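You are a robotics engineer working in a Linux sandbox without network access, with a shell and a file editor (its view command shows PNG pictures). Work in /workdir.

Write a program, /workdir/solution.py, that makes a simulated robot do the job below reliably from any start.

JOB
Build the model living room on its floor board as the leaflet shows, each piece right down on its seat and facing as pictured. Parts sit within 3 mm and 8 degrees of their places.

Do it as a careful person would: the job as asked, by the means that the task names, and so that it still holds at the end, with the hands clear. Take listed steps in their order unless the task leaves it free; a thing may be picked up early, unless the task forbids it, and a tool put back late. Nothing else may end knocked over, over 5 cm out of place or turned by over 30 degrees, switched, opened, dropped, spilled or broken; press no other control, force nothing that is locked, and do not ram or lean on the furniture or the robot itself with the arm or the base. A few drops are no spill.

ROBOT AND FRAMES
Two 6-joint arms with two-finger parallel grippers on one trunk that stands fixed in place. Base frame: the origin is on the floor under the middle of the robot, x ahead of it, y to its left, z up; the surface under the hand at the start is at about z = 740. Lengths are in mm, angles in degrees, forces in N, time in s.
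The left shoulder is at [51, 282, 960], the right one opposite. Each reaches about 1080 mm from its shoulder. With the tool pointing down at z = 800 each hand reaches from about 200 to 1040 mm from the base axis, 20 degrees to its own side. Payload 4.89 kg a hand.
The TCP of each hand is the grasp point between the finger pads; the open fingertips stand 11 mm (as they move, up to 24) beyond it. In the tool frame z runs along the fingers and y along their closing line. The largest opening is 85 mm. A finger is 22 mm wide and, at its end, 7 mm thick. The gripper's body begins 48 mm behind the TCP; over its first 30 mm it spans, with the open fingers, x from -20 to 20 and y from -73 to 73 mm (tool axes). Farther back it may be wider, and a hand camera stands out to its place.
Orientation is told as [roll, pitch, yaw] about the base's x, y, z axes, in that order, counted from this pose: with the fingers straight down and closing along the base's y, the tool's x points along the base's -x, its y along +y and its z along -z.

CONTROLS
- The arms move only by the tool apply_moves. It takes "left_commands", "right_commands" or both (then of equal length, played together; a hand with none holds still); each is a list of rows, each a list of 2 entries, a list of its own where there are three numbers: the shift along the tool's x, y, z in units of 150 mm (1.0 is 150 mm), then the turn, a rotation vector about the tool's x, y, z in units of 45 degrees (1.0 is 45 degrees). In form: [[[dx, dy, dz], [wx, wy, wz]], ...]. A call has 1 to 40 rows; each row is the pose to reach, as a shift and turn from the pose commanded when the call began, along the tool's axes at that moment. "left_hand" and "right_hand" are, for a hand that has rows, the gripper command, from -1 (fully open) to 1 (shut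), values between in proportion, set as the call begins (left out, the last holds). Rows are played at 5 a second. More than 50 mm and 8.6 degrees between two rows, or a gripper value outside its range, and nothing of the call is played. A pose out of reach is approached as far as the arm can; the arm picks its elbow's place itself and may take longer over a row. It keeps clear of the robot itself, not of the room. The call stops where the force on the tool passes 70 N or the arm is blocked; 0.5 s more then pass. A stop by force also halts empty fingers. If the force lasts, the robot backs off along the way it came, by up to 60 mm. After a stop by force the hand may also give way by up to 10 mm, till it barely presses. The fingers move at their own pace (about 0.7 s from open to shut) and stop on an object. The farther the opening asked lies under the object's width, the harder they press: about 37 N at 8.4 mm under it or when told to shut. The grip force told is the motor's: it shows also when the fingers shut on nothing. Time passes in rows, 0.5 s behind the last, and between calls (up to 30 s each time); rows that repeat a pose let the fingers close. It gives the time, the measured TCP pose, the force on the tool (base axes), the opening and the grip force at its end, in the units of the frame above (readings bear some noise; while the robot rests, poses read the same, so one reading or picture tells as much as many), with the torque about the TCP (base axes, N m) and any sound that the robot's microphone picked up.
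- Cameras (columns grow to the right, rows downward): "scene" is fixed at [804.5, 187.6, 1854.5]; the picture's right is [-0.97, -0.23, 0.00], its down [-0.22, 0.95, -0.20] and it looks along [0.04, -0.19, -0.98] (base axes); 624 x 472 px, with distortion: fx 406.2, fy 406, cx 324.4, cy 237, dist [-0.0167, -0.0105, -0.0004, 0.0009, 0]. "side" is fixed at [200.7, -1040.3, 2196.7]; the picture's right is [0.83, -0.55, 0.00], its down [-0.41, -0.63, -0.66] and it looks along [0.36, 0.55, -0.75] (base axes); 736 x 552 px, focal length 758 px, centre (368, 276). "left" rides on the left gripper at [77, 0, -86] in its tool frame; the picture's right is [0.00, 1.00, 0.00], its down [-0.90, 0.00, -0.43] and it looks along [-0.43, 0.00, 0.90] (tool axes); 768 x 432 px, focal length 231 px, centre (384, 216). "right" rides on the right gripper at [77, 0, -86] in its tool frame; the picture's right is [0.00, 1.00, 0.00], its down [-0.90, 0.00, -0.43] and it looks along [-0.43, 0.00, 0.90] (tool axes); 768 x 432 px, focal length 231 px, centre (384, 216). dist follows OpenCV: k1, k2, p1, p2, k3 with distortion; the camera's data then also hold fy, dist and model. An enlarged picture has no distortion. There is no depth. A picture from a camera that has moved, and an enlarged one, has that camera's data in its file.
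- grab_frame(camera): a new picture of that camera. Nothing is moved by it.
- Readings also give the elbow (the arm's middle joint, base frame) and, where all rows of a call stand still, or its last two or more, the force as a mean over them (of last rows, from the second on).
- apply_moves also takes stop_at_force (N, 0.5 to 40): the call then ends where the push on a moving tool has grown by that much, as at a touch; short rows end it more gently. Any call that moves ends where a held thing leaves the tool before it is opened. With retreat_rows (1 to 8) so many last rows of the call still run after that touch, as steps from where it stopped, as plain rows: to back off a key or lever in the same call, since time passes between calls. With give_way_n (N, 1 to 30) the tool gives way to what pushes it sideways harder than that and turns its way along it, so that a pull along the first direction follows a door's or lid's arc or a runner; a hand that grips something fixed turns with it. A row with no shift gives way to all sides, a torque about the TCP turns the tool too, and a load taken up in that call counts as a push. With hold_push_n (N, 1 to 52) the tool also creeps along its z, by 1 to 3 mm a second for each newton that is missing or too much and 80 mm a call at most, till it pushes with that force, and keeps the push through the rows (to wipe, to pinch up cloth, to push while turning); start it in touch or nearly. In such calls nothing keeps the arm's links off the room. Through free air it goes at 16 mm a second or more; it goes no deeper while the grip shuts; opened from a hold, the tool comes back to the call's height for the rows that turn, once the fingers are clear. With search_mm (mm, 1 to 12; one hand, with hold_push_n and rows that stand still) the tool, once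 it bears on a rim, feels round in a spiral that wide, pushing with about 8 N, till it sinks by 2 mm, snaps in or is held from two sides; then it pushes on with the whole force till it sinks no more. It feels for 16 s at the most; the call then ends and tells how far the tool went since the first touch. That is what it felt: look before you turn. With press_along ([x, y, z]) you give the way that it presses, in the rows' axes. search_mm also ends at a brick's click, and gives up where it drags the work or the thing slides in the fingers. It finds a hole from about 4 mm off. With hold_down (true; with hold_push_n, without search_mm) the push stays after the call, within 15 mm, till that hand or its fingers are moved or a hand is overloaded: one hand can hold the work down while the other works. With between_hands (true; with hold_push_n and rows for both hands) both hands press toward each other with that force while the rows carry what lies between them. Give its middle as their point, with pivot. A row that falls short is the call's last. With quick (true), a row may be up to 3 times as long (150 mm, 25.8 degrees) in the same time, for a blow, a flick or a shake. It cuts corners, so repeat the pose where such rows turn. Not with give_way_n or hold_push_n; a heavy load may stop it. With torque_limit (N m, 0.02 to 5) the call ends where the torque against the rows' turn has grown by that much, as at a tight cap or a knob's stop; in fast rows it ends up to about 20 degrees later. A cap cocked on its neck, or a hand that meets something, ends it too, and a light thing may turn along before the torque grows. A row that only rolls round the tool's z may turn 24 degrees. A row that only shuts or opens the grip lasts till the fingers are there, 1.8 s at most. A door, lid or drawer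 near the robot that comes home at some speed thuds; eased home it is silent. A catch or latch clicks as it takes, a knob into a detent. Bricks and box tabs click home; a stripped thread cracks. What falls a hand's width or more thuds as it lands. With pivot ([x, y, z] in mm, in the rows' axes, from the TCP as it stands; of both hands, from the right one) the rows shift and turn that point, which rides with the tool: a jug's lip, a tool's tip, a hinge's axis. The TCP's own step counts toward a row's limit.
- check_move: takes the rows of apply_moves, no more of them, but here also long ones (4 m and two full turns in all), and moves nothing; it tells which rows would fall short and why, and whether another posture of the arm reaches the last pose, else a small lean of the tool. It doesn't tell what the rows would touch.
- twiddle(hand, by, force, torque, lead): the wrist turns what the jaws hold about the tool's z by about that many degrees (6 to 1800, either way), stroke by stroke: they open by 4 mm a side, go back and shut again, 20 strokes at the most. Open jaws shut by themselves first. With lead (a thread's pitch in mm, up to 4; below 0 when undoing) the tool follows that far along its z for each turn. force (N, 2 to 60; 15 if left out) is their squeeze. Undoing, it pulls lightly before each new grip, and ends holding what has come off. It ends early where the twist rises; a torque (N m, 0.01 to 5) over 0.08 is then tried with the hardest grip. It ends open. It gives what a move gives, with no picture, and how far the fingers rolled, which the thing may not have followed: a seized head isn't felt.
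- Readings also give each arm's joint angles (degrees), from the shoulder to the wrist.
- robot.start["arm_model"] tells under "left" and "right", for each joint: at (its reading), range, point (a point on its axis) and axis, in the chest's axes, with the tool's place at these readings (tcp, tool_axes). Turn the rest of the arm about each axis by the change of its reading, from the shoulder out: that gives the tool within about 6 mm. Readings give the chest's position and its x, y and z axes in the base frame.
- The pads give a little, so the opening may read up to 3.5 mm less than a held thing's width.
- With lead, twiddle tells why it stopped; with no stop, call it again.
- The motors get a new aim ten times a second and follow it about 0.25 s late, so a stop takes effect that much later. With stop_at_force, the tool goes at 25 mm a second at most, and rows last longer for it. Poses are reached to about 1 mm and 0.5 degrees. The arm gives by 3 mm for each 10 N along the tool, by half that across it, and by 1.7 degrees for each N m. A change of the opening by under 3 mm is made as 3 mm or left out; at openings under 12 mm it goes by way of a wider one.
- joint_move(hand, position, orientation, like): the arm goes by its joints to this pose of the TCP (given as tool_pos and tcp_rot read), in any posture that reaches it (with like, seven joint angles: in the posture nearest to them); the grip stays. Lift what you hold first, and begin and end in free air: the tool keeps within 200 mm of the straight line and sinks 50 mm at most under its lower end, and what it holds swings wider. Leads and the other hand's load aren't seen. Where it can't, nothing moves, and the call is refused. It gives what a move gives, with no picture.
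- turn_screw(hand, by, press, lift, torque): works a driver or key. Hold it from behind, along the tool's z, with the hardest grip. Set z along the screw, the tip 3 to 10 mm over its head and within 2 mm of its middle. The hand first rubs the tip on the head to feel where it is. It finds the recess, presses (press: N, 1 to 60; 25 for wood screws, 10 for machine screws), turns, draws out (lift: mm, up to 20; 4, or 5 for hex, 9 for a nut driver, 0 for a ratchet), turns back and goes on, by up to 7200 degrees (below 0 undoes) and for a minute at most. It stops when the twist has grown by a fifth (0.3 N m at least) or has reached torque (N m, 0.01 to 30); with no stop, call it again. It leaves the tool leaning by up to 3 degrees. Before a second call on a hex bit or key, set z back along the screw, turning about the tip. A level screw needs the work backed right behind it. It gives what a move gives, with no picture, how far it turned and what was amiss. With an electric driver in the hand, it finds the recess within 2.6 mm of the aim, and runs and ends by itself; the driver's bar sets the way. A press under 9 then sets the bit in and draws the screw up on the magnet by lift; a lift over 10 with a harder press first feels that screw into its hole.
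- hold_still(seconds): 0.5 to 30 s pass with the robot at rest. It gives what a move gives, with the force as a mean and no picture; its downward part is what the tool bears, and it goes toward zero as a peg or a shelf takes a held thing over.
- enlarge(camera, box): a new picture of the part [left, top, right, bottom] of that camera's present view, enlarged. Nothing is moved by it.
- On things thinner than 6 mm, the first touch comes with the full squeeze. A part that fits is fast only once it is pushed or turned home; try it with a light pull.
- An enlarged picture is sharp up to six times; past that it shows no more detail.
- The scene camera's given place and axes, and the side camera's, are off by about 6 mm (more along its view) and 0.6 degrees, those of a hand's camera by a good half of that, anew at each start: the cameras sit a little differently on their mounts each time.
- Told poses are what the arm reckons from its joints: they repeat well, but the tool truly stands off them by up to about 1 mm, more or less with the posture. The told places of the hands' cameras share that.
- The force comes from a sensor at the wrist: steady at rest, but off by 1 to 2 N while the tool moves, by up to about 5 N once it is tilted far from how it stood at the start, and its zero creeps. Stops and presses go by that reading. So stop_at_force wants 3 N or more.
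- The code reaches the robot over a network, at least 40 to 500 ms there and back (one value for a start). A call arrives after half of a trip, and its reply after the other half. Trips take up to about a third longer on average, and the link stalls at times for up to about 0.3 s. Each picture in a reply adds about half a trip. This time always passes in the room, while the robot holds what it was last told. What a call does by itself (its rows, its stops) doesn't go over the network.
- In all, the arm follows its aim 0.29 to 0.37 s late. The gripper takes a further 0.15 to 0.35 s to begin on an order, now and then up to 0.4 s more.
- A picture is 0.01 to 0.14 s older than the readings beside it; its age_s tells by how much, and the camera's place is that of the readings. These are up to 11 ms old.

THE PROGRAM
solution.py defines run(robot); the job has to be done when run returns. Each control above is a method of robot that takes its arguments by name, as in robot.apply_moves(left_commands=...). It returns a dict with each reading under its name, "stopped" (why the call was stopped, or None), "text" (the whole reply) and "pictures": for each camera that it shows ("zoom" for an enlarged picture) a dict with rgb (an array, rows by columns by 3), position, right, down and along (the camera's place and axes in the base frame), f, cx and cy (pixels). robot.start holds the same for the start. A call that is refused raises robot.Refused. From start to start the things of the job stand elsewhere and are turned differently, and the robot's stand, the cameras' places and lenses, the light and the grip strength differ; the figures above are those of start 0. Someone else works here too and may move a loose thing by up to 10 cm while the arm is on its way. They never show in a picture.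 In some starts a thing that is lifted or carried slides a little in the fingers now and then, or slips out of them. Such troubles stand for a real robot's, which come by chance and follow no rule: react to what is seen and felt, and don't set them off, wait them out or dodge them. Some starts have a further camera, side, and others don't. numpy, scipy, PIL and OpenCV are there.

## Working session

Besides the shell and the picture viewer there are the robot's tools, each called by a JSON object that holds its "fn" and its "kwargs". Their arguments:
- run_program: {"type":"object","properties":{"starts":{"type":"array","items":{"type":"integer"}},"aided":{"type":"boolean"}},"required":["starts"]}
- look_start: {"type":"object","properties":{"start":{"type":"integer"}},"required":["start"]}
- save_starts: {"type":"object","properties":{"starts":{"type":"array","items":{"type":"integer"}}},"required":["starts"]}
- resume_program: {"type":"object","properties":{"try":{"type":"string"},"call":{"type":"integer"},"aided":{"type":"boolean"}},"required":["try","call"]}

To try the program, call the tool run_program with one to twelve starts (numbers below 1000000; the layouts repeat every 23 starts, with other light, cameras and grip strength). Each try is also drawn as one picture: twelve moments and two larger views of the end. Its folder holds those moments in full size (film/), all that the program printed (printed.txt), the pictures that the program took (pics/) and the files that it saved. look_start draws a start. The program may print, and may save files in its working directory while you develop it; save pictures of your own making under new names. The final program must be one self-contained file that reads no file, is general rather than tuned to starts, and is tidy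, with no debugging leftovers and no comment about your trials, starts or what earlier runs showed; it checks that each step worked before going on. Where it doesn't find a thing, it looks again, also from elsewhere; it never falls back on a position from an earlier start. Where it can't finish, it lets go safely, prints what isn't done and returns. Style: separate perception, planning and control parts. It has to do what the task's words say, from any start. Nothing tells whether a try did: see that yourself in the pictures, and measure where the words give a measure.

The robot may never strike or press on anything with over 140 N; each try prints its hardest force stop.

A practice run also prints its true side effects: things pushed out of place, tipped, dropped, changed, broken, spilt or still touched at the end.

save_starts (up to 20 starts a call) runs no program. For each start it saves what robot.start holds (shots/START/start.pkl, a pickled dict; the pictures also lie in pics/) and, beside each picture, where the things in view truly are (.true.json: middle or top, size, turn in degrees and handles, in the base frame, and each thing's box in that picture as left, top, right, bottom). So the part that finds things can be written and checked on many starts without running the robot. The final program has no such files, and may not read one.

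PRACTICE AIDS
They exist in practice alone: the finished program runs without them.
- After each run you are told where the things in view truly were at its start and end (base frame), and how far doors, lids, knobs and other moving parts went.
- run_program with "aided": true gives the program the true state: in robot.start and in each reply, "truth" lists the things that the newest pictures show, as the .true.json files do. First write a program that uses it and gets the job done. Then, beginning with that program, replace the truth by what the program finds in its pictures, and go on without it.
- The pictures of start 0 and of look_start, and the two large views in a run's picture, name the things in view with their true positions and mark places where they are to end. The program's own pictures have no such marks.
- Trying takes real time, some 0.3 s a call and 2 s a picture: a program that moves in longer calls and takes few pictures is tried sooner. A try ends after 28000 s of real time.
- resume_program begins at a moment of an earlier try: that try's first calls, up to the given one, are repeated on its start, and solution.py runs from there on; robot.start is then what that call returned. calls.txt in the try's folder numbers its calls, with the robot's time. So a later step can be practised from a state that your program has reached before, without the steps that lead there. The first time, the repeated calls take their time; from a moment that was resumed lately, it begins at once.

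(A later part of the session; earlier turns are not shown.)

```bash
cd /workdir; cat src/p4b_room.py src/p7_job.py
```

```text
# ======================================================================================
# Perception: the room and the cameras
# ======================================================================================

TABLE_HEIGHT = 740.0
TABLE_AROUND_BOARD = np.array([400.0, 580.0])


class Piece:
    """One thing in the room: its pose (None: not known) and the seat that it has been put on."""

    def __init__(self, part):
        self.part, self.pose, self.seat = part, None, None
        self.attempts, self.failed_grasps = 0, []

    @property
    def middle(self):
        return apply(self.pose, self.part.middle)

    @property
    def corners(self):
        return apply(self.pose, self.part.hull.corners)


class Room:
    """What is known of the board, the leaflet and the pieces."""

    def __init__(self):
        self.board, self.leaflet = Piece(BOARD), Piece(LEAFLET)
        self.pieces = [Piece(seat.part) for step in STEPS for seat in step]

    @property
    def table(self):
        return TABLE_HEIGHT if self.board.pose is None else self.board.pose[2, 3]

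    def things(self, but=None):
        return [thing for thing in (self.board, self.leaflet, *self.pieces)
                if thing.pose is not None and thing is not but]

    def blinds(self, but=None):
        """The bodies that may hide a thing, lowered a little so as not to hide what is on them."""
        return [(thing.part.solids, shift(z=-1.5) @ thing.pose) for thing in self.things(but)]

    def over_board(self, points, margin=0.0):
        local = apply(inverse(self.board.pose), points)[..., :2]
        return (np.abs(local) < BOARD.size[:2] / 2 + margin).all(axis=-1)

    def ground(self, step):
        """Points all over the table and the board's floor."""
        centre = (800, 0, self.table) if self.board.pose is None else self.board.pose[:3, 3]
        points = lattice(TABLE_AROUND_BOARD.max(), step)
        points = points[(np.abs(points[:, :2]) <= TABLE_AROUND_BOARD).all(axis=1)] + centre
        if self.board.pose is not None:
            points[self.over_board(points), 2] += BOARD_HEIGHT
        return points

    def bare_table(self, view):
        points = self.ground(18)
        points = points[points[:, 2] < self.table + 1]
        return points[view.sees(points, self.blinds())]

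    def loose(self):
        return [piece for piece in self.pieces if piece.pose is not None and piece.seat is None]

    def lost(self):
        """The pieces whose places aren't known, the large ones first."""
        return sorted((piece for piece in self.pieces if piece.pose is None),
                      key=lambda piece: -piece.part.radius)

    def on_seat(self, seat):
        return next((piece for piece in self.pieces if piece.seat is seat), None)

    def seat_pose(self, seat):
        return next(thing.pose for thing in self.things() if thing.part is seat.on) @ seat.pose


def nearest_like(part, target, frame):
    """Of the poses that are as good as the target, the one that is turned most like the frame."""
    local = target[:3, :3].T @ frame[:3, :3]
    angle = heading((local[0, 0] + local[1, 1], local[1, 0] - local[0, 1]))
    if part.turns:
        angle = np.round(angle * part.turns / 360) * 360 / part.turns
    return target @ turn(Z, angle)


def fit_board(room, view, radius):
    """The board's pose as it shows in a view whose camera may be off by some radius."""
    frames = [turn(Z, angle, room.board.middle) @ room.board.pose for angle in (-1.5, 0, 1.5)]
    offsets = np.vstack([lattice(radius, 3) + k * radius / 3 * Z for k in range(-2, 3)])
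    frame = best_nearby(BOARD, frames, offsets, view, 3.0, screened=True)[0]
    for reach in (7.0, 2.5):
        fit = fit_part(BOARD, frame, [view], (6, 6, 6, 0.5, 0.5, 1), reach=reach,
                       others=room.blinds(room.board))
        frame = fit.pose
    return fit


def find_leaflet(room, view):
    """The pose behind the board in which the leaflet's margin is lighter than all round it."""
    def border(grown):
        x, low, high = 212 + grown, 3 - grown, 307 + grown
        corners = [(-x, 0, high), (-x, 0, low), (x, 0, low), (x, 0, high), (-x, 0, high)]
        return np.vstack([np.linspace(a, b, 18)[1:-1] for a, b in itertools.pairwise(corners)])

    def contrast(frame, offsets):
        inside, outside = (sample(light, view.project(apply(frame @ LEAFLET_PLANE, border(grown)),
                                                      offsets)) for grown in (-4, 5))
        return np.tanh((inside - outside) / 0.4).mean(axis=1)

    light, frame = np.log(view.smooth(1.5)[..., 0] + 1), room.board.pose @ shift(220) @ turn(Z, -90)
    for offsets, angles in ((lattice(180, 4), range(-20, 21, 2)), (lattice(8, 1), (-1, 0, 1))):
        scores = np.array([contrast(frame @ turn(Z, angle), offsets) for angle in angles])
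        angle, offset = np.unravel_index(scores.argmax(), scores.shape)
        frame = pose(offsets[offset]) @ frame @ turn(Z, angles[angle])
    return frame


def board_correction(room, view):
    """The small shift that takes things from where a hand's view shows them to the board's frame."""
    fit = fit_part(BOARD, room.board.pose, [view], (0.7, 0.7, 0.7, 0.01, 0.01, 0.01), reach=2.5,
                   others=room.blinds(room.board))
    trusted = fit.support > 0.5 and fit.seen > 150
    return room.board.pose @ inverse(fit.pose) if trusted else np.eye(4)


class Eyes:
    """Takes pictures and makes views of them, with the errors of the cameras taken out."""

    def __init__(self, robot, room):
        self.robot, self.room = robot, room
        self.lenses = robot.start["pictures"]
        self.mount_error = {camera: np.eye(4) for camera in self.lenses}
        self.arm_error = {hand: np.zeros(3) for hand in HANDS}

    def enlarged(self, camera, box):
        return self.robot.enlarge(camera=camera, box=[float(n) for n in box])["pictures"]["zoom"]

    def overview(self, camera):
        """A sharp view of the whole table from a fixed camera."""
        whole = self.robot.grab_frame(camera=camera)["pictures"][camera]
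        place = told_pose(whole) @ self.mount_error[camera]
        rough = View(whole, place)
        pixels = rough.project(self.room.ground(40) + 40 * Z).clip(0, rough.size)
        low, high, size = pixels.min(axis=0), pixels.max(axis=0), rough.size / 2.7
        counts = np.ceil((high - low - 0.06 * size) / (0.94 * size)).astype(int).clip(1)
        corners = [np.linspace(low[k], high[k] - size[k], counts[k]).clip(0, rough.size[k] - size[k])
                   for k in (0, 1)]
        tiles = [self.enlarged(camera, np.r_[at, at + size]) for at in itertools.product(*corners)]
        view = View(mosaic(whole, tiles, 2.5), place)
        view.balance(self.room.bare_table(view))
        return view

    def align(self, camera, view):
        """Corrects a fixed camera's pose by how the board shows in its view; gives that view."""
        fit = fit_board(self.room, view, 30)
        if fit.support > 0.5:
            true = self.room.board.pose @ inverse(fit.pose) @ view.camera
            self.mount_error[camera] = self.mount_error[camera] @ inverse(view.camera) @ true
            view.camera = true
        return view

    def from_hand(self, arm, picture):
        told = pose(self.arm_error[arm.hand]) @ told_pose(picture)
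        arm.stands_at(told @ inverse(CAMERA_MOUNT))
        return View(picture, told @ self.mount_error[arm.hand],
                    [(hand_solids(round(arm.gap)), arm.tool)])

    def middling(self, arm):
        """The middle of a hand camera's view, with the fingertips in it."""
        size = np.array(self.lenses[arm.hand]["rgb"].shape[1::-1])
        return self.from_hand(arm, self.enlarged(arm.hand, np.r_[0.18 * size, 0.82 * size]))

    def wide(self, arm):
        view = self.from_hand(arm, self.robot.grab_frame(camera=arm.hand)["pictures"][arm.hand])
        view.balance(self.room.bare_table(view))
        return view

    def close(self, arm, wide, points, margin):
        """The part of a hand camera's wide view that shows the points and a margin, enlarged."""
        pixels = wide.project(points, margin * np.vstack([np.eye(3), -np.eye(3)]))
        pixels = pixels.reshape(-1, 2).clip(0, wide.size)
        low, high = pixels.min(axis=0), pixels.max(axis=0)
        half = wide.size * np.clip(((high - low) / wide.size).max(), 0.25, 1) / 2
        if half[0] > 0.4 * wide.size[0]:
            return wide
        middle = np.clip((low + high) / 2, half, wide.size - half)
        view = self.from_hand(arm, self.enlarged(arm.hand, np.r_[middle - half, middle + half]))
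        grid = (lattice(0.45, 0.05)[:, :2] + 0.5) * view.size
        in_wide = (grid - view.centre) * wide.focal / view.focal + wide.centre
        view.rgb *= np.median((sample(wide.rgb, in_wide) + 1) / (sample(view.rgb, grid) + 1), axis=0)
        return view

    def calibrate(self, shots):
        """Finds the errors of the hands' cameras, and the board, from (hand, view, board fit)s."""
        corners = lattice(100, 100) + BOARD_HEIGHT * Z
        start, hands = self.room.board.pose, list(HANDS)
        pinned = {}

        def unpack(values):
            return ({hand: motion(values[6 * k:6 * k + 6]) for k, hand in enumerate(hands)},
                    {hand: HANDS[hand] * values[12:15] / 2 for hand in hands},
                    start @ pose(values[15:18]) @ turn(Z, values[18]))

        def misfit(values):
            mounts, arms, board = unpack(values)
            rows = [values[:15] * np.r_[np.tile([0.1, 0.1, 0.05, 1, 1, 1], 2), [0.2] * 3]]
            for hand, view, fit in shots:
                camera = pose(arms[hand]) @ view.camera @ mounts[hand]
                rows.append(apply(camera @ inverse(view.camera) @ fit.pose - board, corners).ravel())
            rows += [6 * apply(CAMERA_MOUNT @ mounts[hand], tcp) for hand, tcp in pinned.items()]
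            return np.concatenate(rows)

        values = least_squares(misfit, np.zeros(19), loss="soft_l1").x
        for hand, error in unpack(values)[0].items():
            mount = CAMERA_MOUNT @ error
            views = [view.moved_to(mount) for owner, view, _ in shots if owner == hand]
            pads = max((fit_part(OPEN_PADS, shift(z=z), views, (2, 2, 3, 0.02, 0.02, 0.02), reach=2)
                        for z in (0, -2.5, 2.5, -5, 5)), key=lambda fit: fit.support)
            if pads.support > 0.55:
                pinned[hand] = apply(inverse(mount), pads.pose[:3, 3])
        mounts, self.arm_error, self.room.board.pose = unpack(least_squares(misfit, values).x)
        self.mount_error.update(mounts)


def recheck(room, view, pieces):
    """Corrects the loose pieces by a view; those it should show and doesn't are lost or unseated."""
    for piece in pieces:
        if piece.pose is None or not view.contains(piece.corners).all():
            continue
        others = room.blinds(piece)
        sighting = settle(piece.part, piece.pose, view, others, lenience=0.3)
        if sighting.share < 0.7:
            continue
        if piece.seat is not None:
            piece.seat = piece.seat if sighting.quality > POSSIBLE else None
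            continue
        if sighting.quality < LIKELY:
            sighting = find_near(piece.part, piece.pose, view, others, [9], 0.3)
        if sighting.quality < POSSIBLE:
            piece.pose = None
        elif sighting.quality > LIKELY:
            piece.pose = level(piece.pose, sighting.pose)


def level(resting, frame):
    """The frame's place and heading, with the height and lean of a resting pose."""
    angle = turn_between(resting, frame)[2]
    return pose((frame - resting)[:3, 3] * [1, 1, 0]) @ turn(Z, angle, resting[:3, 3]) @ resting




# ======================================================================================
# The job
# ======================================================================================

ATTEMPTS, MOVES_PER_ATTEMPT = 6, 5


def clear_away(worker, piece):
    """Puts a piece that is in the way somewhere else on the table."""
    if piece is None:
        raise Setback("there is no way to grip it")
    worker.inspect(piece, piece.pose, *worker.look_at(piece, piece.pose))
    move = clearing_move(piece, worker.room)
    if move is None:
        raise Setback(f"the {piece.part.name} is in the way and can't be gripped")
    arm = worker.use(move.hand)
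    worker.pick_up(arm, piece, move)
    worker.set_down(arm, move)


def piece_for(seat, room):
    """Of the loose pieces that fit a seat, the one that is nearest and has given least trouble."""
    pieces = [piece for piece in room.loose() if piece.part is seat.part]
    if not pieces:
        raise Setback("it isn't to be seen")
    return min(pieces, key=lambda piece: distance(piece.pose, room.seat_pose(seat))
               * 4 ** (piece.attempts // 2))


def attempt(worker, seat, number):
    """Tries to bring a piece onto a seat, by way of the table if it needs another grip."""
    room, place, piece = worker.room, worker.room.seat_pose(seat), piece_for(seat, worker.room)
    piece.attempts += 1
    for _ in range(MOVES_PER_ATTEMPT):
        views, lost = worker.look_at(piece, piece.pose), room.lost()
        if worker.check_seated(piece, seat, *views):
            return
        worker.inspect(piece, piece.pose, *views)
        if room.lost() != lost and number < ATTEMPTS // 2:
            raise Setback("something near it has been moved")
        move, to_seat = plan(piece, place, room)
        if move is None:
            clear_away(worker, in_the_way(piece, place if to_seat else piece.pose, room))
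        else:
            arm = worker.use(move.hand)
            worker.pick_up(arm, piece, move)
            if not to_seat:
                worker.set_down(arm, move)
            elif worker.mount(arm, move, seat):
                return
        if piece.pose is None:
            raise Setback("it has been moved")


def regroup(worker, setbacks):
    """After a setback: frees the hands and looks where everything is now."""
    for _ in range(3):
        try:
            worker.recover()
            return worker.survey()
        except setbacks as setback:
            print(f"While clearing the hands: {setback}")


def open_seats(room, step):
    """The seats of a step that are free and whose carriers are in place."""
    carriers = [BOARD] + [piece.part for piece in room.pieces if piece.seat is not None]
    return [seat for seat in step if room.on_seat(seat) is None and seat.on in carriers]


def build(worker, setbacks):
    for step, number in itertools.product(STEPS, range(ATTEMPTS)):
        for seat in open_seats(worker.room, step):
            try:
                attempt(worker, seat, number)
            except setbacks as setback:
                print(f"{seat.part.name}: {setback}")
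                regroup(worker, setbacks)


def run(robot):
    worker, setbacks = Worker(robot), (Setback, robot.Refused)
    try:
        worker.get_bearings()
        for _ in range(2):
            build(worker, setbacks)
            regroup(worker, setbacks)
            if all(piece.seat is not None for piece in worker.room.pieces):
                break
    except setbacks as setback:
        print(f"Giving up: {setback}")
    missing = [piece.part.name for piece in worker.room.pieces if piece.seat is None]
    print(f"Not in place: {', '.join(missing)}." if missing else "The model is built.")
```

```bash
cd /workdir; cat src/p5_planning.py
```

```text
# ======================================================================================
# Planning: clearance and routes
# ======================================================================================

Load = namedtuple("Load", "piece pose width")  # pose: the piece's, in the tool frame


class Terrain:
    """The table and all on it as maps of heights, with the things widened by a margin."""

    CORNER, SHAPE, CELLS_PER_MM = np.array([300.0, -850.0]), (2100, 3200), 2

    def __init__(self, room, but=None):
        self.table, self.maps = room.table, {}
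        self.shapes = sorted((apply(thing.pose, solid.corners) for thing in room.things(but)
                              for solid in thing.part.solids), key=lambda shape: shape[:, 2].max())

    def heights(self, margin):
        """In tenths of a mm over the table."""
        if margin not in self.maps:
            heights = self.maps[margin] = np.zeros(self.SHAPE, np.int16)
            ring = margin * unit([step for step in lattice(2, 1)[:, :2] if np.abs(step).max() == 2])
            for shape in self.shapes:
                cells = (shape[:, None, :2] + ring - self.CORNER) * self.CELLS_PER_MM - 0.5
                border = cv2.convexHull(np.int32(16 * cells.reshape(-1, 2)[:, ::-1]).copy())
                cv2.fillConvexPoly(heights, border, 10 * (shape[:, 2].max() - self.table), shift=4)
        return self.maps[margin]

    def headroom(self, frames, points, margin):
        """For each frame, the least height over the terrain of points given in that frame."""
        frames = np.float32(frames).reshape(-1, 4, 4)
        world = frames[:, :3, :3] @ np.float32(points).T + frames[:, :3, 3:]
        row, column = (np.int32((world[:, k] - float(self.CORNER[k])) * self.CELLS_PER_MM)
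                       .clip(0, self.SHAPE[k] - 1) for k in (0, 1))
        ground = self.heights(margin)[row, column] * np.float32(0.1)
        return (world[:, 2] - ground).min(axis=1) - self.table


@functools.cache
def hand_points(gap, wider):
    """Points on the fingers, and on the rest of the hand, swept between two openings."""
    boxes = hand_boxes(gap, wider)
    slim = boxes[:, 1, 0] - boxes[:, 0, 0] < 25
    return tuple(np.vstack([block(*box.T).cloud(spacing) for box in boxes[chosen]])
                 for chosen, spacing in ((slim, 4), (~slim, 9)))


def arm_clear(hand, tools, terrain):
    """Whether the wrist's joints stay well over the terrain."""
    links = solve_arm(hand, np.reshape(tools, (-1, 4, 4))).links[:, 1:]
    frames = np.tile(np.eye(4), links.shape[:2] + (1, 1))
    frames[..., :3, 3] = links
    return terrain.headroom(frames, [0 * Z], 60).reshape(links.shape[:2]).min(axis=1) > 70


def in_the_open(hand, tools, gap, load, terrain, margin=12):
    """Whether hand, wrist and load keep a margin from everything in each of the poses."""
    points = list(hand_points(round(gap), round(gap)))
    if load:
        points.append(apply(load.pose, load.piece.part.cloud))
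    headroom = terrain.headroom(tools, np.vstack(points), margin)
    return (headroom > margin - 2) & arm_clear(hand, tools, terrain)


def drawn_in(hand, tool, slack):
    """The pose, moved level toward the shoulder as far as the arm needs to keep some slack."""
    inward = unit((shoulder(hand) - solve_arm(hand, tool).links[-1]) * [1, 1, 0])
    for _ in range(3):
        tool = pose(inward * max(slack - solve_arm(hand, tool).slack, 0)) @ tool
    return tool


def stand_off(hand, tool, gap, terrain, least):
    """The pose, drawn back along the fingers, in which the empty hand is in the open."""
    poses = [drawn_in(hand, tool @ shift(z=-back), 3) for back in np.arange(least, least + 50, 8)]
    for margin in (12, 4, 1):
        clear = in_the_open(hand, poses, gap, None, terrain, margin)
        if clear.any():
            return poses[clear.argmax()]
    return poses[-1]


def gate(hand, tool, gap, load, terrain):
    """The lowest pose over this one in which the hand and its load have some room all round."""
    poses = [drawn_in(hand, shift(z=up) @ tool, 2) for up in np.arange(HOVER, 160, 6)]
    return poses[in_the_open(hand, poses, gap, load, terrain, 8).argmax()]


def by_joints(hand, start, goal, step=45.0, step_angle=8.0):
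    """Poses from start (left out) to goal along which all joints turn evenly."""
    ends, count = [solve_arm(hand, tool).joints for tool in (start, goal)], 1
    while True:
        path = [tool_at(hand, joints) for joints in np.linspace(*ends, count + 1)]
        excess = max(max(np.linalg.norm((b - a)[:3, 3]) / step, angle_between(a, b) / step_angle)
                     for a, b in itertools.pairwise(path))
        if excess <= 1:
            return path[1:-1] + [goal]
        count = int(np.ceil(count * excess))


def route(hand, start, goal, gap, load, terrain):
    """The lowest way up, across and down that stays clear of everything, or None."""
    def rising(tool, height):
        slack = min(solve_arm(hand, tool).slack, 10)
        return [drawn_in(hand, shift(z=up) @ tool, min(slack + up / 10, 10))
                for up in np.linspace(0, height, int(np.ceil(height / 30)) + 1)]

    for extra in (0, 15, 30, 50, 75, 100, 130, 170, 220):
        top = max(start[2, 3], goal[2, 3]) + extra
        for heights in ((extra, 0), (0, extra), (top - start[2, 3], top - goal[2, 3])):
            up, down = rising(start, heights[0]), rising(goal, heights[1])
            across = [up[-1]] + by_joints(hand, up[-1], down[-1], 12, 4)
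            if (in_the_open(hand, across, gap, load, terrain).all()
                    and in_the_open(hand, down[1:] + across[:1], gap, load, terrain, 1).all()):
                return up[1:] + by_joints(hand, up[-1], down[-1], 35 if load else 45) + down[-2::-1]
    return None


def aimed(target, azimuth, lean, spin, distance, raised=18.0):
    """The tool pose whose camera sees a target somewhat above the middle of its picture."""
    sight = pose(target) @ turn(Z, azimuth) @ turn(Y, -lean) @ turn(Z, spin) @ TOOL_DOWN
    return sight @ shift(z=-distance) @ turn(Y, -raised) @ turn(Z, 90) @ inverse(CAMERA_MOUNT)


def viewpoints(hand, now, piece, frame, room):
    """Tool poses, best first, for a good look at a piece that is thought to be in a pose.

    They keep the hand higher than any piece whose place isn't known.
    """
    terrain, others, options = Terrain(room), room.blinds(piece), []
    middle, skin = apply(frame, piece.part.middle), apply(frame, thinned(60, piece.part.skin)[0]) + Z
    nearest = max(215, 2.4 * piece.part.radius)
    sides = {heading(middle - shoulder(hand)): 0}
    for normal in reversed(piece.part.marked_sides):
        if abs(frame[2, :3] @ normal) < 0.7:
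            sides = {heading(-frame[:3, :3] @ normal): 0, heading(frame[:3, :3] @ normal): 1}
    for azimuth, aside, lean in itertools.product(sides, (0, -25, 25, -50, 50), (36, 48, 24, 12)):
        eye = apply(aimed(middle, azimuth + aside, lean, 0, nearest), CAMERA_MOUNT[:3, 3])
        cost = (sides[azimuth] + 5 * hidden_by(others, eye, skin).mean() + (aside / 50) ** 2
                + abs(lean - 36) / 25)
        options += [(cost + farther / 100, aimed(middle, azimuth + aside, lean, spin, nearest + farther))
                    for spin in range(0, 360, 45) for farther in (0, 50, 120)]
    costs, tools = (np.array(column) for column in zip(*options))
    posture = solve_arm(hand, tools)
    costs += np.abs(posture.joints - solve_arm(hand, now).joints).max(axis=1) / 200
    order = np.argsort(costs)
    unseen = max((other.part.size[2] + 45 for other in room.lost()), default=0)
    order = order[(in_reach(posture, 10) & (tools[:, 2, 3] > room.table + unseen))[order]]
    return (tools[k] for k in order if in_the_open(hand, tools[k], FULL_GAP, None, terrain, 30)[0])


# ======================================================================================
# Planning: grasps and moves
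# ======================================================================================

Grasps = namedtuple("Grasps", "poses widths centres costs")
# tipping: the (tool pose, span) stages by which the fingers tip a part before they grip it.
Move = namedtuple("Move", "hand grasp width take opening target release cost tipping",
                  defaults=[()])

STEEPEST_TILT = 71
HOVER = 18.0
# From roomy to tight: the fingers' play on each side of a part, their clearance, and its cost.
ELBOW_ROOM = [(9, 7, 0.0), (6, 4, 0.3), (4, 2.5, 0.9), (3, 1, 2.0), (2, 0.4, 3.5)]


def pad_places(face):
    """Ways to lay a finger's pad on a rectangle, given as (low, high) in x and z.

    Gives rows of tilt, the fingertip's x and z, the x and z of the middle of contact, and cost.
    """
    side, back = (grid.ravel() for grid in np.mgrid[-10:11:2, 1:38:2])
    weight = np.minimum(back / 6, 1) * np.minimum((11.5 - np.abs(side)) / 5, 1) * (back < 30)
    middle, half = face.mean(axis=0), np.maximum(np.ptp(face, axis=0) / 2, 3)
    strides = np.clip(half // 15, 1.5, 4)
    tips = np.array(list(itertools.product(*(
        middle[k] + lattice(half[k] + 12, strides[k], [[1]])[:, 0] for k in (0, 1)))))
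    rows = []
    for tilt in range(-180, 180, 5):
        cos, sin = np.cos(np.radians(tilt)), np.sin(np.radians(tilt))
        pad = np.c_[side * cos + back * sin, back * cos - side * sin]
        inside = (half + 1 - np.abs(tips[:, None] + pad - middle)).clip(0, 2).prod(axis=2) / 4
        area, count = inside @ weight, inside.sum(axis=1) + 1e-6
        off_middle = (inside @ side / count / 8) ** 2 + ((inside @ back / count - 11) / 9) ** 2
        rows.append(np.c_[np.full(len(tips), tilt), tips, tips + inside @ pad / count[:, None],
                          off_middle, area][inside @ (back > 35) == 0])
    rows = np.vstack(rows)
    share = rows[:, 6] / rows[:, 6].max()
    rows[:, 5] -= 1.2 * np.log(share + 1e-6)
    rows = rows[share > 0.25, :6]
    rows = rows[np.argsort(rows[:, 5])]
    kinds = np.c_[rows[:, 0], np.round((rows[:, 3:5] - middle) / strides), rows[:, 5] // 0.4]
    return rows[np.unique(kinds, axis=0, return_index=True)[1]]


def grasps_across(clamp, axis):
    """The ways to grip a solid across one of its axes, as a list of Grasps."""
    bases = {"x": [turn(Z, 90)], "y": [np.eye(4)], "z": [turn(X, 90)],
             "o": [turn(Z, angle) for angle in range(0, 180, 20)]}[axis]
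    corners = apply(inverse(bases[0]), clamp.corners)
    near, far = corners[:, 1].min(), corners[:, 1].max()
    face = corners[corners[:, 1] > far - 0.3][:, ::2]
    places = pad_places(np.array([face.min(axis=0), face.max(axis=0)]))
    tips, centres = (np.insert(places[:, k:k + 2], 1, (near + far) / 2, axis=1) for k in (1, 3))
    tilted = {tilt: turn(Y, tilt) @ TOOL_DOWN for tilt in set(places[:, 0])}
    poses = np.array([tilted[tilt] for tilt in places[:, 0]])
    poses[:, :3, 3] = tips - fingertip(far - near) * poses[:, :3, 2]
    return [Grasps(base @ poses @ turn(Z, flip), np.full(len(poses), far - near),
                   apply(base, centres), places[:, 5]) for base in bases for flip in (0, 180)]


@functools.cache
def grasps(part, fallen):
    """All ways to grip a part, as tool poses in its frame."""
    found = [some for clamp, axes in part.clamps[:None if fallen else 1]
             for axis in axes if fallen or axis != "z" for some in grasps_across(clamp, axis)]
    poses, widths, centres, costs = (np.concatenate(column) for column in zip(*found))
    return Grasps(poses, widths, centres, costs + 2 * ~shows_a_corner(part, poses))


def shows_a_corner(part, tools):
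    """Whether the hand's camera sees an end of a held part, and so where along it the grip is."""
    corners = block(*np.transpose([part.middle - part.size / 2, part.middle + part.size / 2])).corners
    local = (corners - tools[:, None, :3, 3]) @ tools[:, :3, :3]
    bearing = np.degrees(np.arctan2(*(local - CAMERA_MOUNT[:3, 3]).T[::2])).T
    nearer_half = local[..., 2] <= np.median(local[..., 2], axis=1, keepdims=True)
    return ((bearing > -55) & (bearing < 12) & nearer_half).any(axis=1)


def grasps_for(piece):
    """The grasps of its part, with those like the ones that have failed made dearer."""
    poses, widths, centres, costs = grasps(piece.part, not upright(piece.pose))
    if piece.part.clamps[0][1] == "o" and abs(piece.pose[2, 2]) < 0.9:
        rolled = turn(Z, heading(piece.pose[2]))
        poses, centres = rolled @ poses, apply(rolled, centres)
    for failed in piece.failed_grasps:
        costs = costs + 2 * (np.sum(poses[:, :3, :3] * failed[:3, :3], axis=(1, 2)) > 2.9)
    return Grasps(poses, widths, centres, costs)


def posture_costs(hand, tools):
    """How awkward each tool pose, and the one a little over it, is for the arm."""
    tilt = np.degrees(np.arccos(-tools[:, 2, 2].clip(-1, 1)))
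    costs = np.full(len(tools), np.inf)
    fair = (tilt < STEEPEST_TILT) & (np.abs(tools[:, 2, 1]) < 0.75)
    low, high = solve_arm(hand, tools[fair]), solve_arm(hand, shift(z=HOVER) @ tools[fair])
    strain = 3 * np.exp(-np.minimum(low.slack, high.slack).clip(0) / 5)
    costs[fair] = np.where(in_reach(low) & in_reach(high), (tilt[fair] / 50) ** 2 + strain
                           + (low.joints[:, 5] / 300) ** 2 + 8 * tools[fair, 2, 1] ** 2, np.inf)
    return costs


def over_the_table(tools, widths, terrain):
    """A quick test of which tool poses keep the hand off the table."""
    clear = np.zeros(len(tools), bool)
    for width in np.unique(widths):
        boxes, chosen = hand_boxes(width), tools[widths == width, 2]
        lowest = (chosen[:, :3] @ boxes.mean(axis=1).T
                  - np.abs(chosen[:, :3]) @ np.ptp(boxes, axis=1).T / 2).min(axis=1)
        clear[widths == width] = chosen[:, 3] + lowest > terrain.table + 1.8
    return clear


def elbow_room(hand, tools, widths, terrain, letting_go):
    """For each tool pose, the opening that there is room for and the cost of its tightness."""
    openings, costs = np.zeros(len(tools)), np.full(len(tools), np.inf)
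    free = arm_clear(hand, tools, terrain)
    for (play, margin, cost), width in itertools.product(ELBOW_ROOM, np.unique(np.round(widths))):
        chosen = np.flatnonzero(free & np.isinf(costs) & (np.round(widths) == width))
        opening = min(width + (play + 2 if letting_go else 2 * play), FULL_GAP)
        fingers, body = hand_points(width, opening)
        for points, aside, over, back in ((fingers, margin, 1.8, 0), (body, 7, margin + 4, 0),
                                          (fingers, margin, 2, 25), (body, 7, 4, 45)):
            chosen = chosen[terrain.headroom(tools[chosen] @ shift(z=-back), points, aside) > over]
        lowest = terrain.headroom(tools[chosen], fingers, margin)
        openings[chosen], costs[chosen] = opening, cost + (4 - lowest).clip(0) ** 2 / 5
    return openings, costs


def fits_hand(part, tool, gap, margin=3.5):
    """Whether the part stays out of the hand's way; the tool is given in the part's frame."""
    boxes, points = hand_boxes(gap + 9), apply(inverse(tool), part.cloud)[:, None]
    return not ((points > boxes[:, 0] - margin) & (points < boxes[:, 1] + margin)).all(axis=2).any()


def best_move(hand, piece, start, target, terrain, limit=np.inf):
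    """The cheapest way for a hand to take a piece from one pose to another, or None.

    With start None, it is the cheapest way to put the piece there.
    """
    part, (poses, widths, centres, costs) = piece.part, grasps_for(piece)
    levers = np.linalg.norm(((centres - part.balance) @ target[:3, :3].T)[:, :2], axis=1)
    costs, order = costs + levers / 40, np.arange(len(poses))
    for frame in [target] if start is None else [target, start]:
        order = order[poses[order, :3, 2] @ frame[2, :3] < -np.cos(np.radians(STEEPEST_TILT))]
        order = order[over_the_table(frame @ poses[order], widths[order], terrain)]
        costs[order] += posture_costs(hand, frame @ poses[order])
    order, best = order[np.argsort(costs[order])], None
    for first in range(0, min(len(order), 6000), 150):
        batch = order[first:first + 150]
        batch = batch[costs[batch] < limit]
        if not len(batch):
            break
        releases, tight = elbow_room(hand, target @ poses[batch], widths[batch], terrain, True)
        totals, openings = costs[batch] + tight, releases.copy()
        if start is not None:
            left = totals < limit
            openings[left], tight = elbow_room(hand, start @ poses[batch[left]],
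                                               widths[batch[left]], terrain, False)
            totals[left] += tight
        for k in np.argsort(totals):
            grasp, width = poses[batch[k]], widths[batch[k]]
            if totals[k] < limit and fits_hand(part, grasp, width):
                limit, take = totals[k], None if start is None else start @ grasp
                best = Move(hand, grasp, width, take, openings[k], target, releases[k], limit)
    return best


def cheapest_move(piece, start, targets, terrain):
    """The best move by either hand to one of the (pose, extra cost) targets, or None."""
    best = None
    for (target, extra), hand in itertools.product(targets, HANDS):
        limit = best.cost - extra if best else np.inf
        move = limit > 0 and best_move(hand, piece, start, target, terrain, limit)
        best = move._replace(cost=move.cost + extra) if move else best
    return best


def like_targets(part, place, start):
    """The poses that are as good as a place, with the costs of turning a part to them."""
    return sorted(((like, angle_between(start, like) / (90 if part.turns else 400))
                   for like in part.likes(nearest_like(part, place, start), 40)),
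                  key=lambda target: target[1])


def leant(target, lean):
    """A target with its top leaning a little toward the robot, which spares the arm's reach."""
    return turn(Y, -lean, target[:3, 3] - 10 * X) @ target


def within_reach(hand, load, target):
    """The target, leant by a little if need be, such that the arm can take the load there."""
    targets = np.array([leant(target, lean) for lean in np.arange(0, 2.6, 0.5)])
    costs = posture_costs(hand, targets @ inverse(load.pose))
    return next(iter(targets[np.isfinite(costs)]), None)


def astride(grasp, width, depth, skew):
    """A grasp of a slab's top, skewed with both fingertips over the edge, and the span it takes."""
    side, sin, cos = np.sign(skew), abs(np.sin(np.radians(skew))), np.cos(np.radians(skew))
    deep = max(depth, (8 + width * sin) / cos)
    span = width * cos + deep * sin
    skewed = shift(z=deep - depth) @ turn(X, skew, (0, side * width / 2, fingertip(width)))
    return grasp @ skewed @ shift(y=side * (width - span) / 2), span


def tipping_stages(hand, piece, grasp, width, terrain):
    """The (tool pose, span)s by which the fingers draw a slab's top in till they lie flat on it."""
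    tool = piece.pose @ grasp
    side = np.sign(tool[:3, 1] @ (shoulder(hand) - tool[:3, 3]))
    depth = piece.part.size[2] - grasp[2, 3] + fingertip(width)
    near_edge = apply(tool, (0, side * width / 2, grasp[2, 3]))
    skewed, spans = zip(*(astride(grasp, width, depth, side * skew) for skew in range(0, 46, 2)))
    stages = []
    for lean in range(0, 31, 2):
        slab = turn(tool[:3, 0], side * lean, near_edge) @ piece.pose
        reached = np.flatnonzero(in_reach(solve_arm(hand, slab @ np.array(skewed)), 4))
        if not len(reached) or terrain.headroom(slab, piece.part.cloud, 3) < -1:
            break
        stages.append((slab @ skewed[reached[0]], spans[reached[0]]))
        if reached[0] == 0:
            return stages
    return []


def tipping_move(piece, target, terrain):
    """A move for a slab that stands out of reach: the fingers come aslant and tip it into reach."""
    hand, part, start = nearer_hand(piece.middle), piece.part, piece.pose
    poses, widths, centres, costs = grasps_for(piece)
    plumb = np.flatnonzero(((start @ poses)[:, 2, 2] < -0.999) & (widths < 35))
    releases, snug = elbow_room(hand, target @ poses[plumb], widths[plumb], terrain, True)
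    costs = (costs[plumb] + np.linalg.norm((centres[plumb] - part.balance)[:, :2], axis=1) / 60
             + posture_costs(hand, target @ poses[plumb]) + snug
             + (solve_arm(hand, start @ poses[plumb]).slack / 90) ** 2)
    for cost, k, release in sorted(zip(costs, plumb, releases)):
        stages = (np.isfinite(cost) and fits_hand(part, poses[k], widths[k])
                  and tipping_stages(hand, piece, poses[k], widths[k], terrain))
        if stages:
            take, span = stages[0]
            opening, tight = elbow_room(hand, take[None], np.array([span]), terrain, False)
            if np.isfinite(tight) and fits_hand(part, inverse(start) @ take, span, 1.5):
                return Move(hand, poses[k], widths[k], take, opening[0], target, release, cost, stages)
    return None


def free_spots(piece, room, terrain):
    """Places on the table, in easy reach and best first, with room to put a piece down."""
    spots = room.ground(30)
    reach = np.min([np.linalg.norm((spots - shoulder(hand))[:, :2], axis=1) for hand in HANDS], 0)
    inside = np.abs(spots - room.board.middle)[:, :2] < TABLE_AROUND_BOARD - piece.part.radius - 40
    spots = spots[(reach > 560) & (reach < 830) & inside.all(axis=1)]
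    frames = np.array([pose(spot) for spot in spots * [1, 1, 0] + room.table * Z])
    radius = np.hypot(*piece.part.size[:2]) / 2 if upright(piece.pose) else piece.part.radius
    roomy = sum(terrain.headroom(frames, [0 * Z], round(radius) + margin) > -1
                for margin in (70, 45, 25))
    costs, chosen = np.linalg.norm(spots - piece.middle, axis=1) - 110 * roomy, []
    for k in np.argsort(costs):
        if roomy[k] and all(np.linalg.norm(spots[k] - other) > 150 for other in chosen):
            chosen.append(spots[k])
    return chosen[:6]


def landing(hand, load, room):
    """A pose on the table, upright if may be, where the hand can put its load down, or None."""
    piece, terrain = load.piece, Terrain(room, load.piece)
    for rest, spot in itertools.product(piece.part.rests(), free_spots(piece, room, terrain)):
        targets = np.array([pose(spot) @ turn(Z, angle) @ rest for angle in range(0, 360, 20)])
        tools = targets @ inverse(load.pose)
        costs = posture_costs(hand, tools) + elbow_room(
            hand, shift(z=3) @ tools, np.full(len(tools), load.width), terrain, True)[1]
        if np.isfinite(costs.min()):
            return targets[costs.argmin()]
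    return None


def move_to_seat(piece, start, seat, terrain):
    """The best move onto a seat, or None; with start None, whichever way it could be gripped."""
    likes = like_targets(piece.part, seat, piece.pose if start is None else start)
    price = 0.5 if piece.part in WALLS else 2.0
    targets = [(leant(like, lean), extra + price * lean) for lean in range(4) for like, extra in likes]
    return cheapest_move(piece, start, targets, terrain)


def rocked(piece, lean):
    """The pose into which fingers that come a little aslant rock a piece as they shut."""
    frame = turn(Y, -lean, piece.middle + piece.part.size[2] / 3 * Z) @ piece.pose
    sunk = piece.corners[:, 2].min() - apply(frame, piece.part.hull.corners)[:, 2].min()
    return shift(z=sunk) @ frame


def move_to_stop(piece, stop, terrain):
    """A move of an upright piece to a place on the table, or None."""
    targets = like_targets(piece.part, stop, piece.pose)
    return (cheapest_move(piece, piece.pose, targets, terrain)
            or tipping_move(piece, stop, terrain)
            or cheapest_move(piece, rocked(piece, 2.5), targets, terrain)
            or cheapest_move(piece, rocked(piece, 5), targets, terrain))


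def move_to_rest(piece, start, spot, rest, terrain):
    likes = [rest] if upright(rest) else piece.part.likes(rest, 90)
    targets = [(pose(spot) @ turn(Z, angle) @ like, 0) for angle in range(0, 360, 60) for like in likes]
    return cheapest_move(piece, start, targets, terrain)


def clearing_move(piece, room):
    """A move to a free part of the table; it turns a fallen piece upright, or half-way there."""
    terrain = Terrain(room, piece)
    spots = free_spots(piece, room, terrain)[:3]
    if upright(piece.pose):
        moves = (move_to_stop(piece, pose(spot) @ turn(Z, -90), terrain) for spot in spots)
        return next(filter(None, moves), None)
    any_move = None
    for spot, rest in itertools.product(spots[:2], piece.part.rests()):
        move = move_to_rest(piece, piece.pose, spot, rest, terrain)
        if move and (upright(rest) or move_to_rest(piece, move.target, spot, np.eye(4), terrain)):
            return move
        any_move = any_move or move
    return any_move


def plan(piece, seat, room):
    """The next move for a piece and whether it leads to the seat or only to a better grip.

    With no move, it tells whether the seat (and not the piece's own place) lacks the room.
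    """
    if not upright(piece.pose):
        return clearing_move(piece, room), False
    terrain = Terrain(room, piece)
    ideal, direct = (move_to_seat(piece, start, seat, terrain) for start in (None, piece.pose))
    if ideal is None or direct and direct.cost < ideal.cost + 4.5:
        return direct, True
    clearing = clearing_move(piece, room)
    spots = free_spots(piece, room, terrain) if clearing else []
    for spot, angle in itertools.product(spots, (0, -45, 45, -90, 90)):
        stop = pose(spot) @ turn(Z, heading(seat[:3, 0]) + angle)
        onward = move_to_seat(piece, stop, seat, terrain)
        move = onward and onward.cost < ideal.cost + 4 and move_to_stop(piece, stop, terrain)
        if move and not (direct and direct.cost < max(move.cost, onward.cost) + 1.5):
            return move, False
    return (direct, True) if direct else (clearing, False)


def in_the_way(piece, place, room):
    """The loose piece that takes most room from a piece at a place, or None."""
    def crowding(other):
        apart = other.corners[:, None, :2] - apply(place, piece.part.cloud[::5])[:, :2]
        inside = other.part.hull.distance(apply(inverse(other.pose) @ place, piece.part.cloud))
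        nearest = min(np.linalg.norm(apart, axis=2).min(), inside.min())
        return other.corners[:, 2].max() - place[2, 3] + 30 - nearest

    loose = [other for other in room.loose() if other is not piece and crowding(other) > 0]
    return max(loose, key=crowding, default=None)
```

```bash
cd /workdir; cat src/p6_control.py
```

```text
# ======================================================================================
# Control
# ======================================================================================

HOME_WITHIN = 2.4


class Setback(Exception):
    """A step didn't go as planned."""


class Unseen(Setback):
    """A piece doesn't show where it was thought to be."""


class Arm:
    """One arm: its readings, what it holds, and its moves."""

    def __init__(self, robot, hand):
        self.robot, self.hand = robot, hand
        self.bias, self.load = np.zeros(6), None
        self.home = shift(420, 480 * HANDS[hand], 1050) @ TOOL_DOWN
        self.note(robot.start)

    def note(self, reply):
        def reading(name):
            return reply[f"{self.hand}_{name}"]

        axes = Rotation.from_euler("xyz", reading("tcp_rot"), degrees=True).as_matrix()
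        self.told = pose(reading("tool_pos"), axes) @ TOOL_DOWN
        self.gap, self.squeeze = reading("finger_gap"), reading("grip_force")
        self.force = np.array(reading("contact_force"))

    def stands_at(self, tool):
        """Takes note of where the tool really is at the present readings."""
        self.bias = np.r_[(tool - self.told)[:3, 3], turn_between(self.told, tool)]

    @property
    def tool(self):
        return motion(self.bias, self.told[:3, 3]) @ self.told

    def follow(self, path, gap=None, **options):
        """Moves through the poses; tells why the robot stopped short, if it did."""
        if gap is not None:
            options[f"{self.hand}_hand"] = float(np.clip(1 - 2 * gap / FULL_GAP, -1, 1))
        for first in range(0, len(path), 40):
            steps = inverse(self.tool) @ np.array(path[first:first + 40])
            rows = [[(step[:3, 3] / 150).tolist(), (turn_between(np.eye(4), step) / 45).tolist()]
                    for step in steps]
            reply = self.robot.apply_moves(**{f"{self.hand}_commands": rows}, **options)
            self.note(reply)
            if reply["stopped"]:
                return reply["stopped"]
        return None

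    def through(self, *poses, step=25.0, **options):
        """Moves in straight lines and comes to rest."""
        path = [row for a, b in itertools.pairwise([self.tool, *poses]) for row in line(a, b, step, 5)]
        return self.follow(path + path[-1:], **options)

    def reach(self, *poses, **options):
        """Like through, for a way on which nothing should stop the arm."""
        stopped = self.through(*poses, **options)
        if stopped:
            raise Setback(stopped)

    def set_gap(self, gap):
        self.follow([self.tool] * 3, gap)

    def grip(self, width, gently):
        """Shuts the fingers on a thing; gently: no farther than it takes to hold it."""
        for gap in (width - 3, width - 6) if gently else (0, 0):
            self.set_gap(gap)
            if self.squeeze > 5:
                return

    @property
    def empty(self):
        return self.gap < 1.5 or self.squeeze < 1.5

    def over(self, target, height):
        """The tool pose that holds the load at a height over its target."""
        return shift(z=height) @ target @ inverse(self.load.pose)

    def height_over(self, target):
        if self.empty:
            raise Setback("it has slipped out of the fingers")
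        return (self.tool @ self.load.pose - target)[2, 3]


class Worker:
    """Looks at, picks up and puts down single pieces."""

    def __init__(self, robot):
        self.room = Room()
        self.eyes = Eyes(robot, self.room)
        self.arms = {hand: Arm(robot, hand) for hand in HANDS}

    # ---- Getting about

    def go(self, arm, goal, gap=None):
        if distance(arm.tool, goal) < 6 and angle_between(arm.tool, goal) < 4:
            return arm.reach(goal, gap=gap)
        terrain = Terrain(self.room, arm.load and arm.load.piece)
        path = route(arm.hand, arm.tool, goal, gap or arm.gap, arm.load, terrain)
        if path is None:
            raise Setback("there is no clear way")
        stopped = arm.follow(path + path[-1:], gap)
        if stopped:
            raise Setback(stopped)

    def use(self, hand):
        """Parks every arm but the given one, and gives that."""
        for arm in self.arms.values():
            if arm.hand != hand and distance(arm.tool, arm.home) > 20:
                self.go(arm, arm.home, FULL_GAP)
        return self.arms.get(hand)

    def back_off(self, arm, distance=45.0):
        """Draws the empty hand back along its fingers and on till it is in the open."""
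        arm.through(stand_off(arm.hand, arm.tool, arm.gap, Terrain(self.room), distance))

    # ---- Looking

    def overviews(self):
        """A view of the whole table from each fixed camera, with the arms out of the way."""
        for camera in ("scene", "side"):
            if camera in self.eyes.lenses:
                self.use(None)
                yield camera, self.eyes.overview(camera)

    def further_views(self):
        """Views for what the first overview doesn't show: from the side, then from the hands."""
        if "side" in self.eyes.lenses:
            self.use(None)
            yield self.eyes.align("side", self.eyes.overview("side"))
        for (hand, side), aside, azimuth in itertools.product(HANDS.items(), (330, 60), (0, 50)):
            arm = self.use(hand)
            self.go(arm, aimed(self.room.board.middle + side * aside * Y, -side * azimuth, 30, 0, 420),
                    FULL_GAP)
            yield self.eyes.wide(arm)

    def board_shots(self):
        """Three (hand, view, fit)s of the board from each hand, or none if it doesn't show."""
        room, shots = self.room, []
        for hand, side in HANDS.items():
            arm = self.use(hand)
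            for azimuth, lean, spin in ((0, 22, 0), (85, 38, 20), (10, 28, 165)):
                self.go(arm, aimed(room.board.middle + (-20, 30, 0), -side * azimuth, lean,
                                   -side * spin, 290, 8), FULL_GAP)
                view = self.eyes.middling(arm)
                fit = fit_board(room, view, 27)
                if fit.support > 0.5:
                    shots.append((hand, view, fit))
            if sum(shot[0] == hand for shot in shots) < 2:
                return []
        return shots

    def get_bearings(self):
        """Finds the board, calibrates the cameras on it, and finds the pieces."""
        room = self.room
        for camera, view in itertools.chain(self.overviews(), self.overviews()):
            for board in search(BOARD, [np.eye(4)], view, room.ground(8))[:1]:
                room.board.pose = board.pose
                room.leaflet.pose = find_leaflet(room, view)
                shots = self.board_shots()
                if shots:
                    self.eyes.calibrate(shots)
                    room.leaflet.pose = find_leaflet(room, self.eyes.align(camera, view))
                    return self.track_down(view)
                room.board.pose = None
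        raise Setback("the floor board isn't to be seen")

    def survey(self):
        """Checks all pieces from above and looks for those that aren't where they were."""
        view = next(self.overviews())[1]
        recheck(self.room, view, self.room.pieces)
        self.track_down(view)

    def track_down(self, first_view):
        """Searches one view after another for the lost pieces: upright, and then fallen."""
        room = self.room
        for view in itertools.chain([first_view], self.further_views()):
            ground = room.ground(3)
            ground = ground[view.contains(ground)]
            for fallen in (False, True):
                for piece in room.lost():
                    rests = piece.part.falls() if fallen else [np.eye(4)]
                    self.follow_up(piece, search(piece.part, rests, view, ground, room.blinds()))
            if not room.lost():
                return

    def follow_up(self, piece, sightings):
        """Takes a sure sighting as it is, and has a close look at doubtful ones."""
        for sighting in sightings[:3]:
            if sighting.quality > SURE and upright(sighting.pose):
                piece.pose = sighting.pose
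                return
            with contextlib.suppress(Unseen):
                self.inspect(piece, sighting.pose, *self.look_at(piece, sighting.pose))
                return

    def look_at(self, piece, frame):
        """Takes a wide and a close view, with a hand's camera, of where a piece is thought to be."""
        arm = self.use(nearer_hand(frame[:3, 3]))
        place = next(viewpoints(arm.hand, arm.tool, piece, frame, self.room), None)
        if place is None:
            raise Unseen("there is no place to see it from")
        self.go(arm, place, FULL_GAP)
        wide = self.eyes.wide(arm)
        return wide, self.eyes.close(arm, wide, apply(frame, piece.part.hull.corners), 20)

    def inspect(self, piece, frame, wide, close):
        """Measures a loose piece, thought to be near a pose, and its neighbours from close by."""
        room, part = self.room, piece.part
        recheck(room, wide, [other for other in room.loose()
                             if other is not piece and distance(other.pose, frame) < 220])
        others = room.blinds(piece)
        sighting = find_near(part, frame, close, others)
        if sighting.quality < LIKELY or clashes(part, sighting.pose, others):
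            piece.pose = None
            raise Unseen("it isn't where it was")
        piece.pose = right_way_round(part, level(frame, sighting.pose), close, others)

    def check_seated(self, piece, seat, wide, close):
        """Whether the views show a piece right down on its seat; if so, that is noted."""
        room, part = self.room, piece.part
        place = nearest_like(part, room.seat_pose(seat), piece.pose)
        if distance(piece.pose, place) > 8 or angle_between(piece.pose, place) > 15:
            return False
        correction = board_correction(room, wide)
        fit = refit(part, inverse(correction) @ place, close, (1, 1, 1.5, 1.5, 1.5, 2),
                    others=room.blinds(piece))
        found = correction @ fit.pose
        place = nearest_like(part, place, found)
        if fit.support > 0.6 and distance(found, place) < 2.2 and angle_between(found, place) < 5:
            piece.pose, piece.seat = place, seat
        return piece.seat is seat

    def measure_load(self, arm, exactly):
        """The held piece's pose as the hand's camera shows it; exactly: taken against the board."""
        piece, others = arm.load.piece, self.room.blinds(arm.load.piece)
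        wide = self.eyes.wide(arm)
        fit = find_held(piece.part, arm.tool @ arm.load.pose, arm.tool @ shift(z=10), wide, others)
        piece.pose = fit.pose
        if exactly:
            close = self.eyes.close(arm, wide, piece.corners, 6)
            fit = find_held(piece.part, fit.pose, arm.tool @ shift(z=10), close, others)
            piece.pose = fit.pose
        if fit.support < 0.45:
            raise Setback("it doesn't show between the fingers")
        arm.load = arm.load._replace(pose=inverse(arm.tool) @ fit.pose)
        if exactly:
            arm.stands_at(board_correction(self.room, wide) @ arm.tool)
        return arm.tool @ arm.load.pose

    # ---- Handling

    def close_in(self, arm, piece, move):
        """Brings the open fingers round a piece; gives the pose before, and the piece's drift."""
        room = self.room
        ready = stand_off(arm.hand, move.take, move.opening, Terrain(room), 30)
        self.go(arm, ready, move.opening)
        close = self.eyes.close(arm, self.eyes.wide(arm), piece.corners, 12)
        sighting = find_near(piece.part, piece.pose, close, room.blinds(piece), (6, 24))
        drift = level(piece.pose, sighting.pose) @ inverse(piece.pose)
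        if (sighting.quality < 0.8 * LIKELY
                or np.linalg.norm(apply(drift, piece.middle) - piece.middle) > 4):
            piece.pose = None
            raise Setback("it has been moved")
        nudge = pose(apply(drift, move.take[:3, 3]) - move.take[:3, 3])
        if arm.through(*(drawn_in(arm.hand, nudge @ tool, 1) for tool in (ready, move.take)),
                       step=5, stop_at_force=5):
            self.give_up(arm, piece, move, ready, "the fingers met something on their way to it")
        return ready, nudge

    def give_up(self, arm, piece, move, ready, reason):
        """Draws the fingers back from a grasp that has failed."""
        arm.set_gap(move.opening)
        arm.through(ready)
        piece.failed_grasps.append(move.grasp)
        piece.pose = None
        raise Setback(reason)

    def pick_up(self, arm, piece, move):
        ready, nudge = self.close_in(arm, piece, move)
        stages, jammed = [drawn_in(arm.hand, nudge @ tool, 1) for tool, _ in move.tipping], False
        if stages:
            arm.set_gap(move.tipping[0][1] + 5)
            jammed = arm.through(*stages, step=4, stop_at_force=10)
        if not jammed:
            arm.grip(move.width, gently=piece.part in FRAIL)
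        if jammed or arm.empty or not -5 < arm.gap - move.width < (9 if stages else 4):
            if stages:
                arm.set_gap(move.tipping[0][1] + 5)
                arm.through(stages[0], step=3, stop_at_force=15)
            self.give_up(arm, piece, move, ready, "the fingers didn't shut on it")
        arm.load = Load(piece, inverse(move.grasp), move.width)
        arm.reach(drawn_in(arm.hand, shift(z=HOVER) @ arm.tool, 2), step=9)
        self.measure_load(arm, False)

    def line_up(self, arm, target):
        """Brings the load over its target till the pictures agree; gives the target as aimed at."""
        piece = arm.load.piece
        self.go(arm, gate(arm.hand, arm.over(target, 0), arm.gap, arm.load,
                          Terrain(self.room, piece)))
        for _ in range(4):
            held = self.measure_load(arm, True)
            aim = within_reach(arm.hand, arm.load, nearest_like(piece.part, target, held))
            if aim is None:
                raise Setback("it can't be put down as it is held")
            hover = arm.over(aim, HOVER)
            if distance(hover, arm.tool) < 4 and angle_between(hover, arm.tool) < 3:
                break
            above = arm.over(aim, max(HOVER, (held - aim)[2, 3]))
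            arm.reach(drawn_in(arm.hand, above, 1), hover, step=5, stop_at_force=6)
        return aim

    def lower(self, arm, target, force):
        """Lowers the load till it bears; tells how high over its target it stopped."""
        arm.through(arm.over(target, 12), arm.over(target, -8), step=2, stop_at_force=force)
        return arm.height_over(target)

    def feel_for_seat(self, arm, target):
        """Rubs the load round on what it bears on till it drops in; tells how high it ends."""
        arm.follow([arm.tool] * 2, hold_push_n=16, search_mm=4,
                   press_along=(-Z @ arm.tool[:3, :3]).tolist())
        return arm.height_over(target)

    def let_go(self, arm, place, opening):
        arm.load.piece.pose, arm.load = place, None
        arm.set_gap(opening)
        self.back_off(arm)

    def set_down(self, arm, move):
        """Puts the load on the table, to take it anew."""
        target = self.line_up(arm, move.target)
        self.lower(arm, target, 4)
        self.let_go(arm, nearest_like(arm.load.piece.part, move.target, target), move.release)

    def mount(self, arm, move, seat):
        """Puts the load on its seat and looks whether it sits there."""
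        piece = arm.load.piece
        for _ in range(3):
            target = self.line_up(arm, move.target)
            if (self.lower(arm, target, 12) < HOME_WITHIN
                    or self.feel_for_seat(arm, target) < HOME_WITHIN):
                break
            arm.reach(drawn_in(arm.hand, shift(z=HOVER - 5) @ arm.tool, 1), step=6)
        else:
            piece.failed_grasps.append(move.grasp)
            raise Setback("it won't go down on its seat")
        self.let_go(arm, nearest_like(piece.part, self.room.seat_pose(seat), target), move.release)
        wide = self.eyes.wide(arm)
        return self.check_seated(piece, seat, wide, self.eyes.close(arm, wide, piece.corners, 10))

    def put_aside(self, arm):
        """Sets the load down on the table by feel."""
        target = landing(arm.hand, arm.load, self.room)
        if target is None:
            raise Setback("there is no place to put it down")
        self.go(arm, drawn_in(arm.hand, arm.over(target, 45), 2))
        self.lower(arm, target, 4)
        self.let_go(arm, target, min(arm.load.width + 25, FULL_GAP))

    def recover(self):
        """Gets the hands empty and into the open after a setback."""
        for arm in self.arms.values():
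            if arm.load or not in_the_open(arm.hand, arm.tool, arm.gap, None, Terrain(self.room), 30):
                arm.through(drawn_in(arm.hand, shift(z=40) @ arm.tool, 3), step=10)
            if arm.load and arm.empty:
                arm.load.piece.pose, arm.load = None, None
            if arm.load:
                self.put_aside(arm)
```

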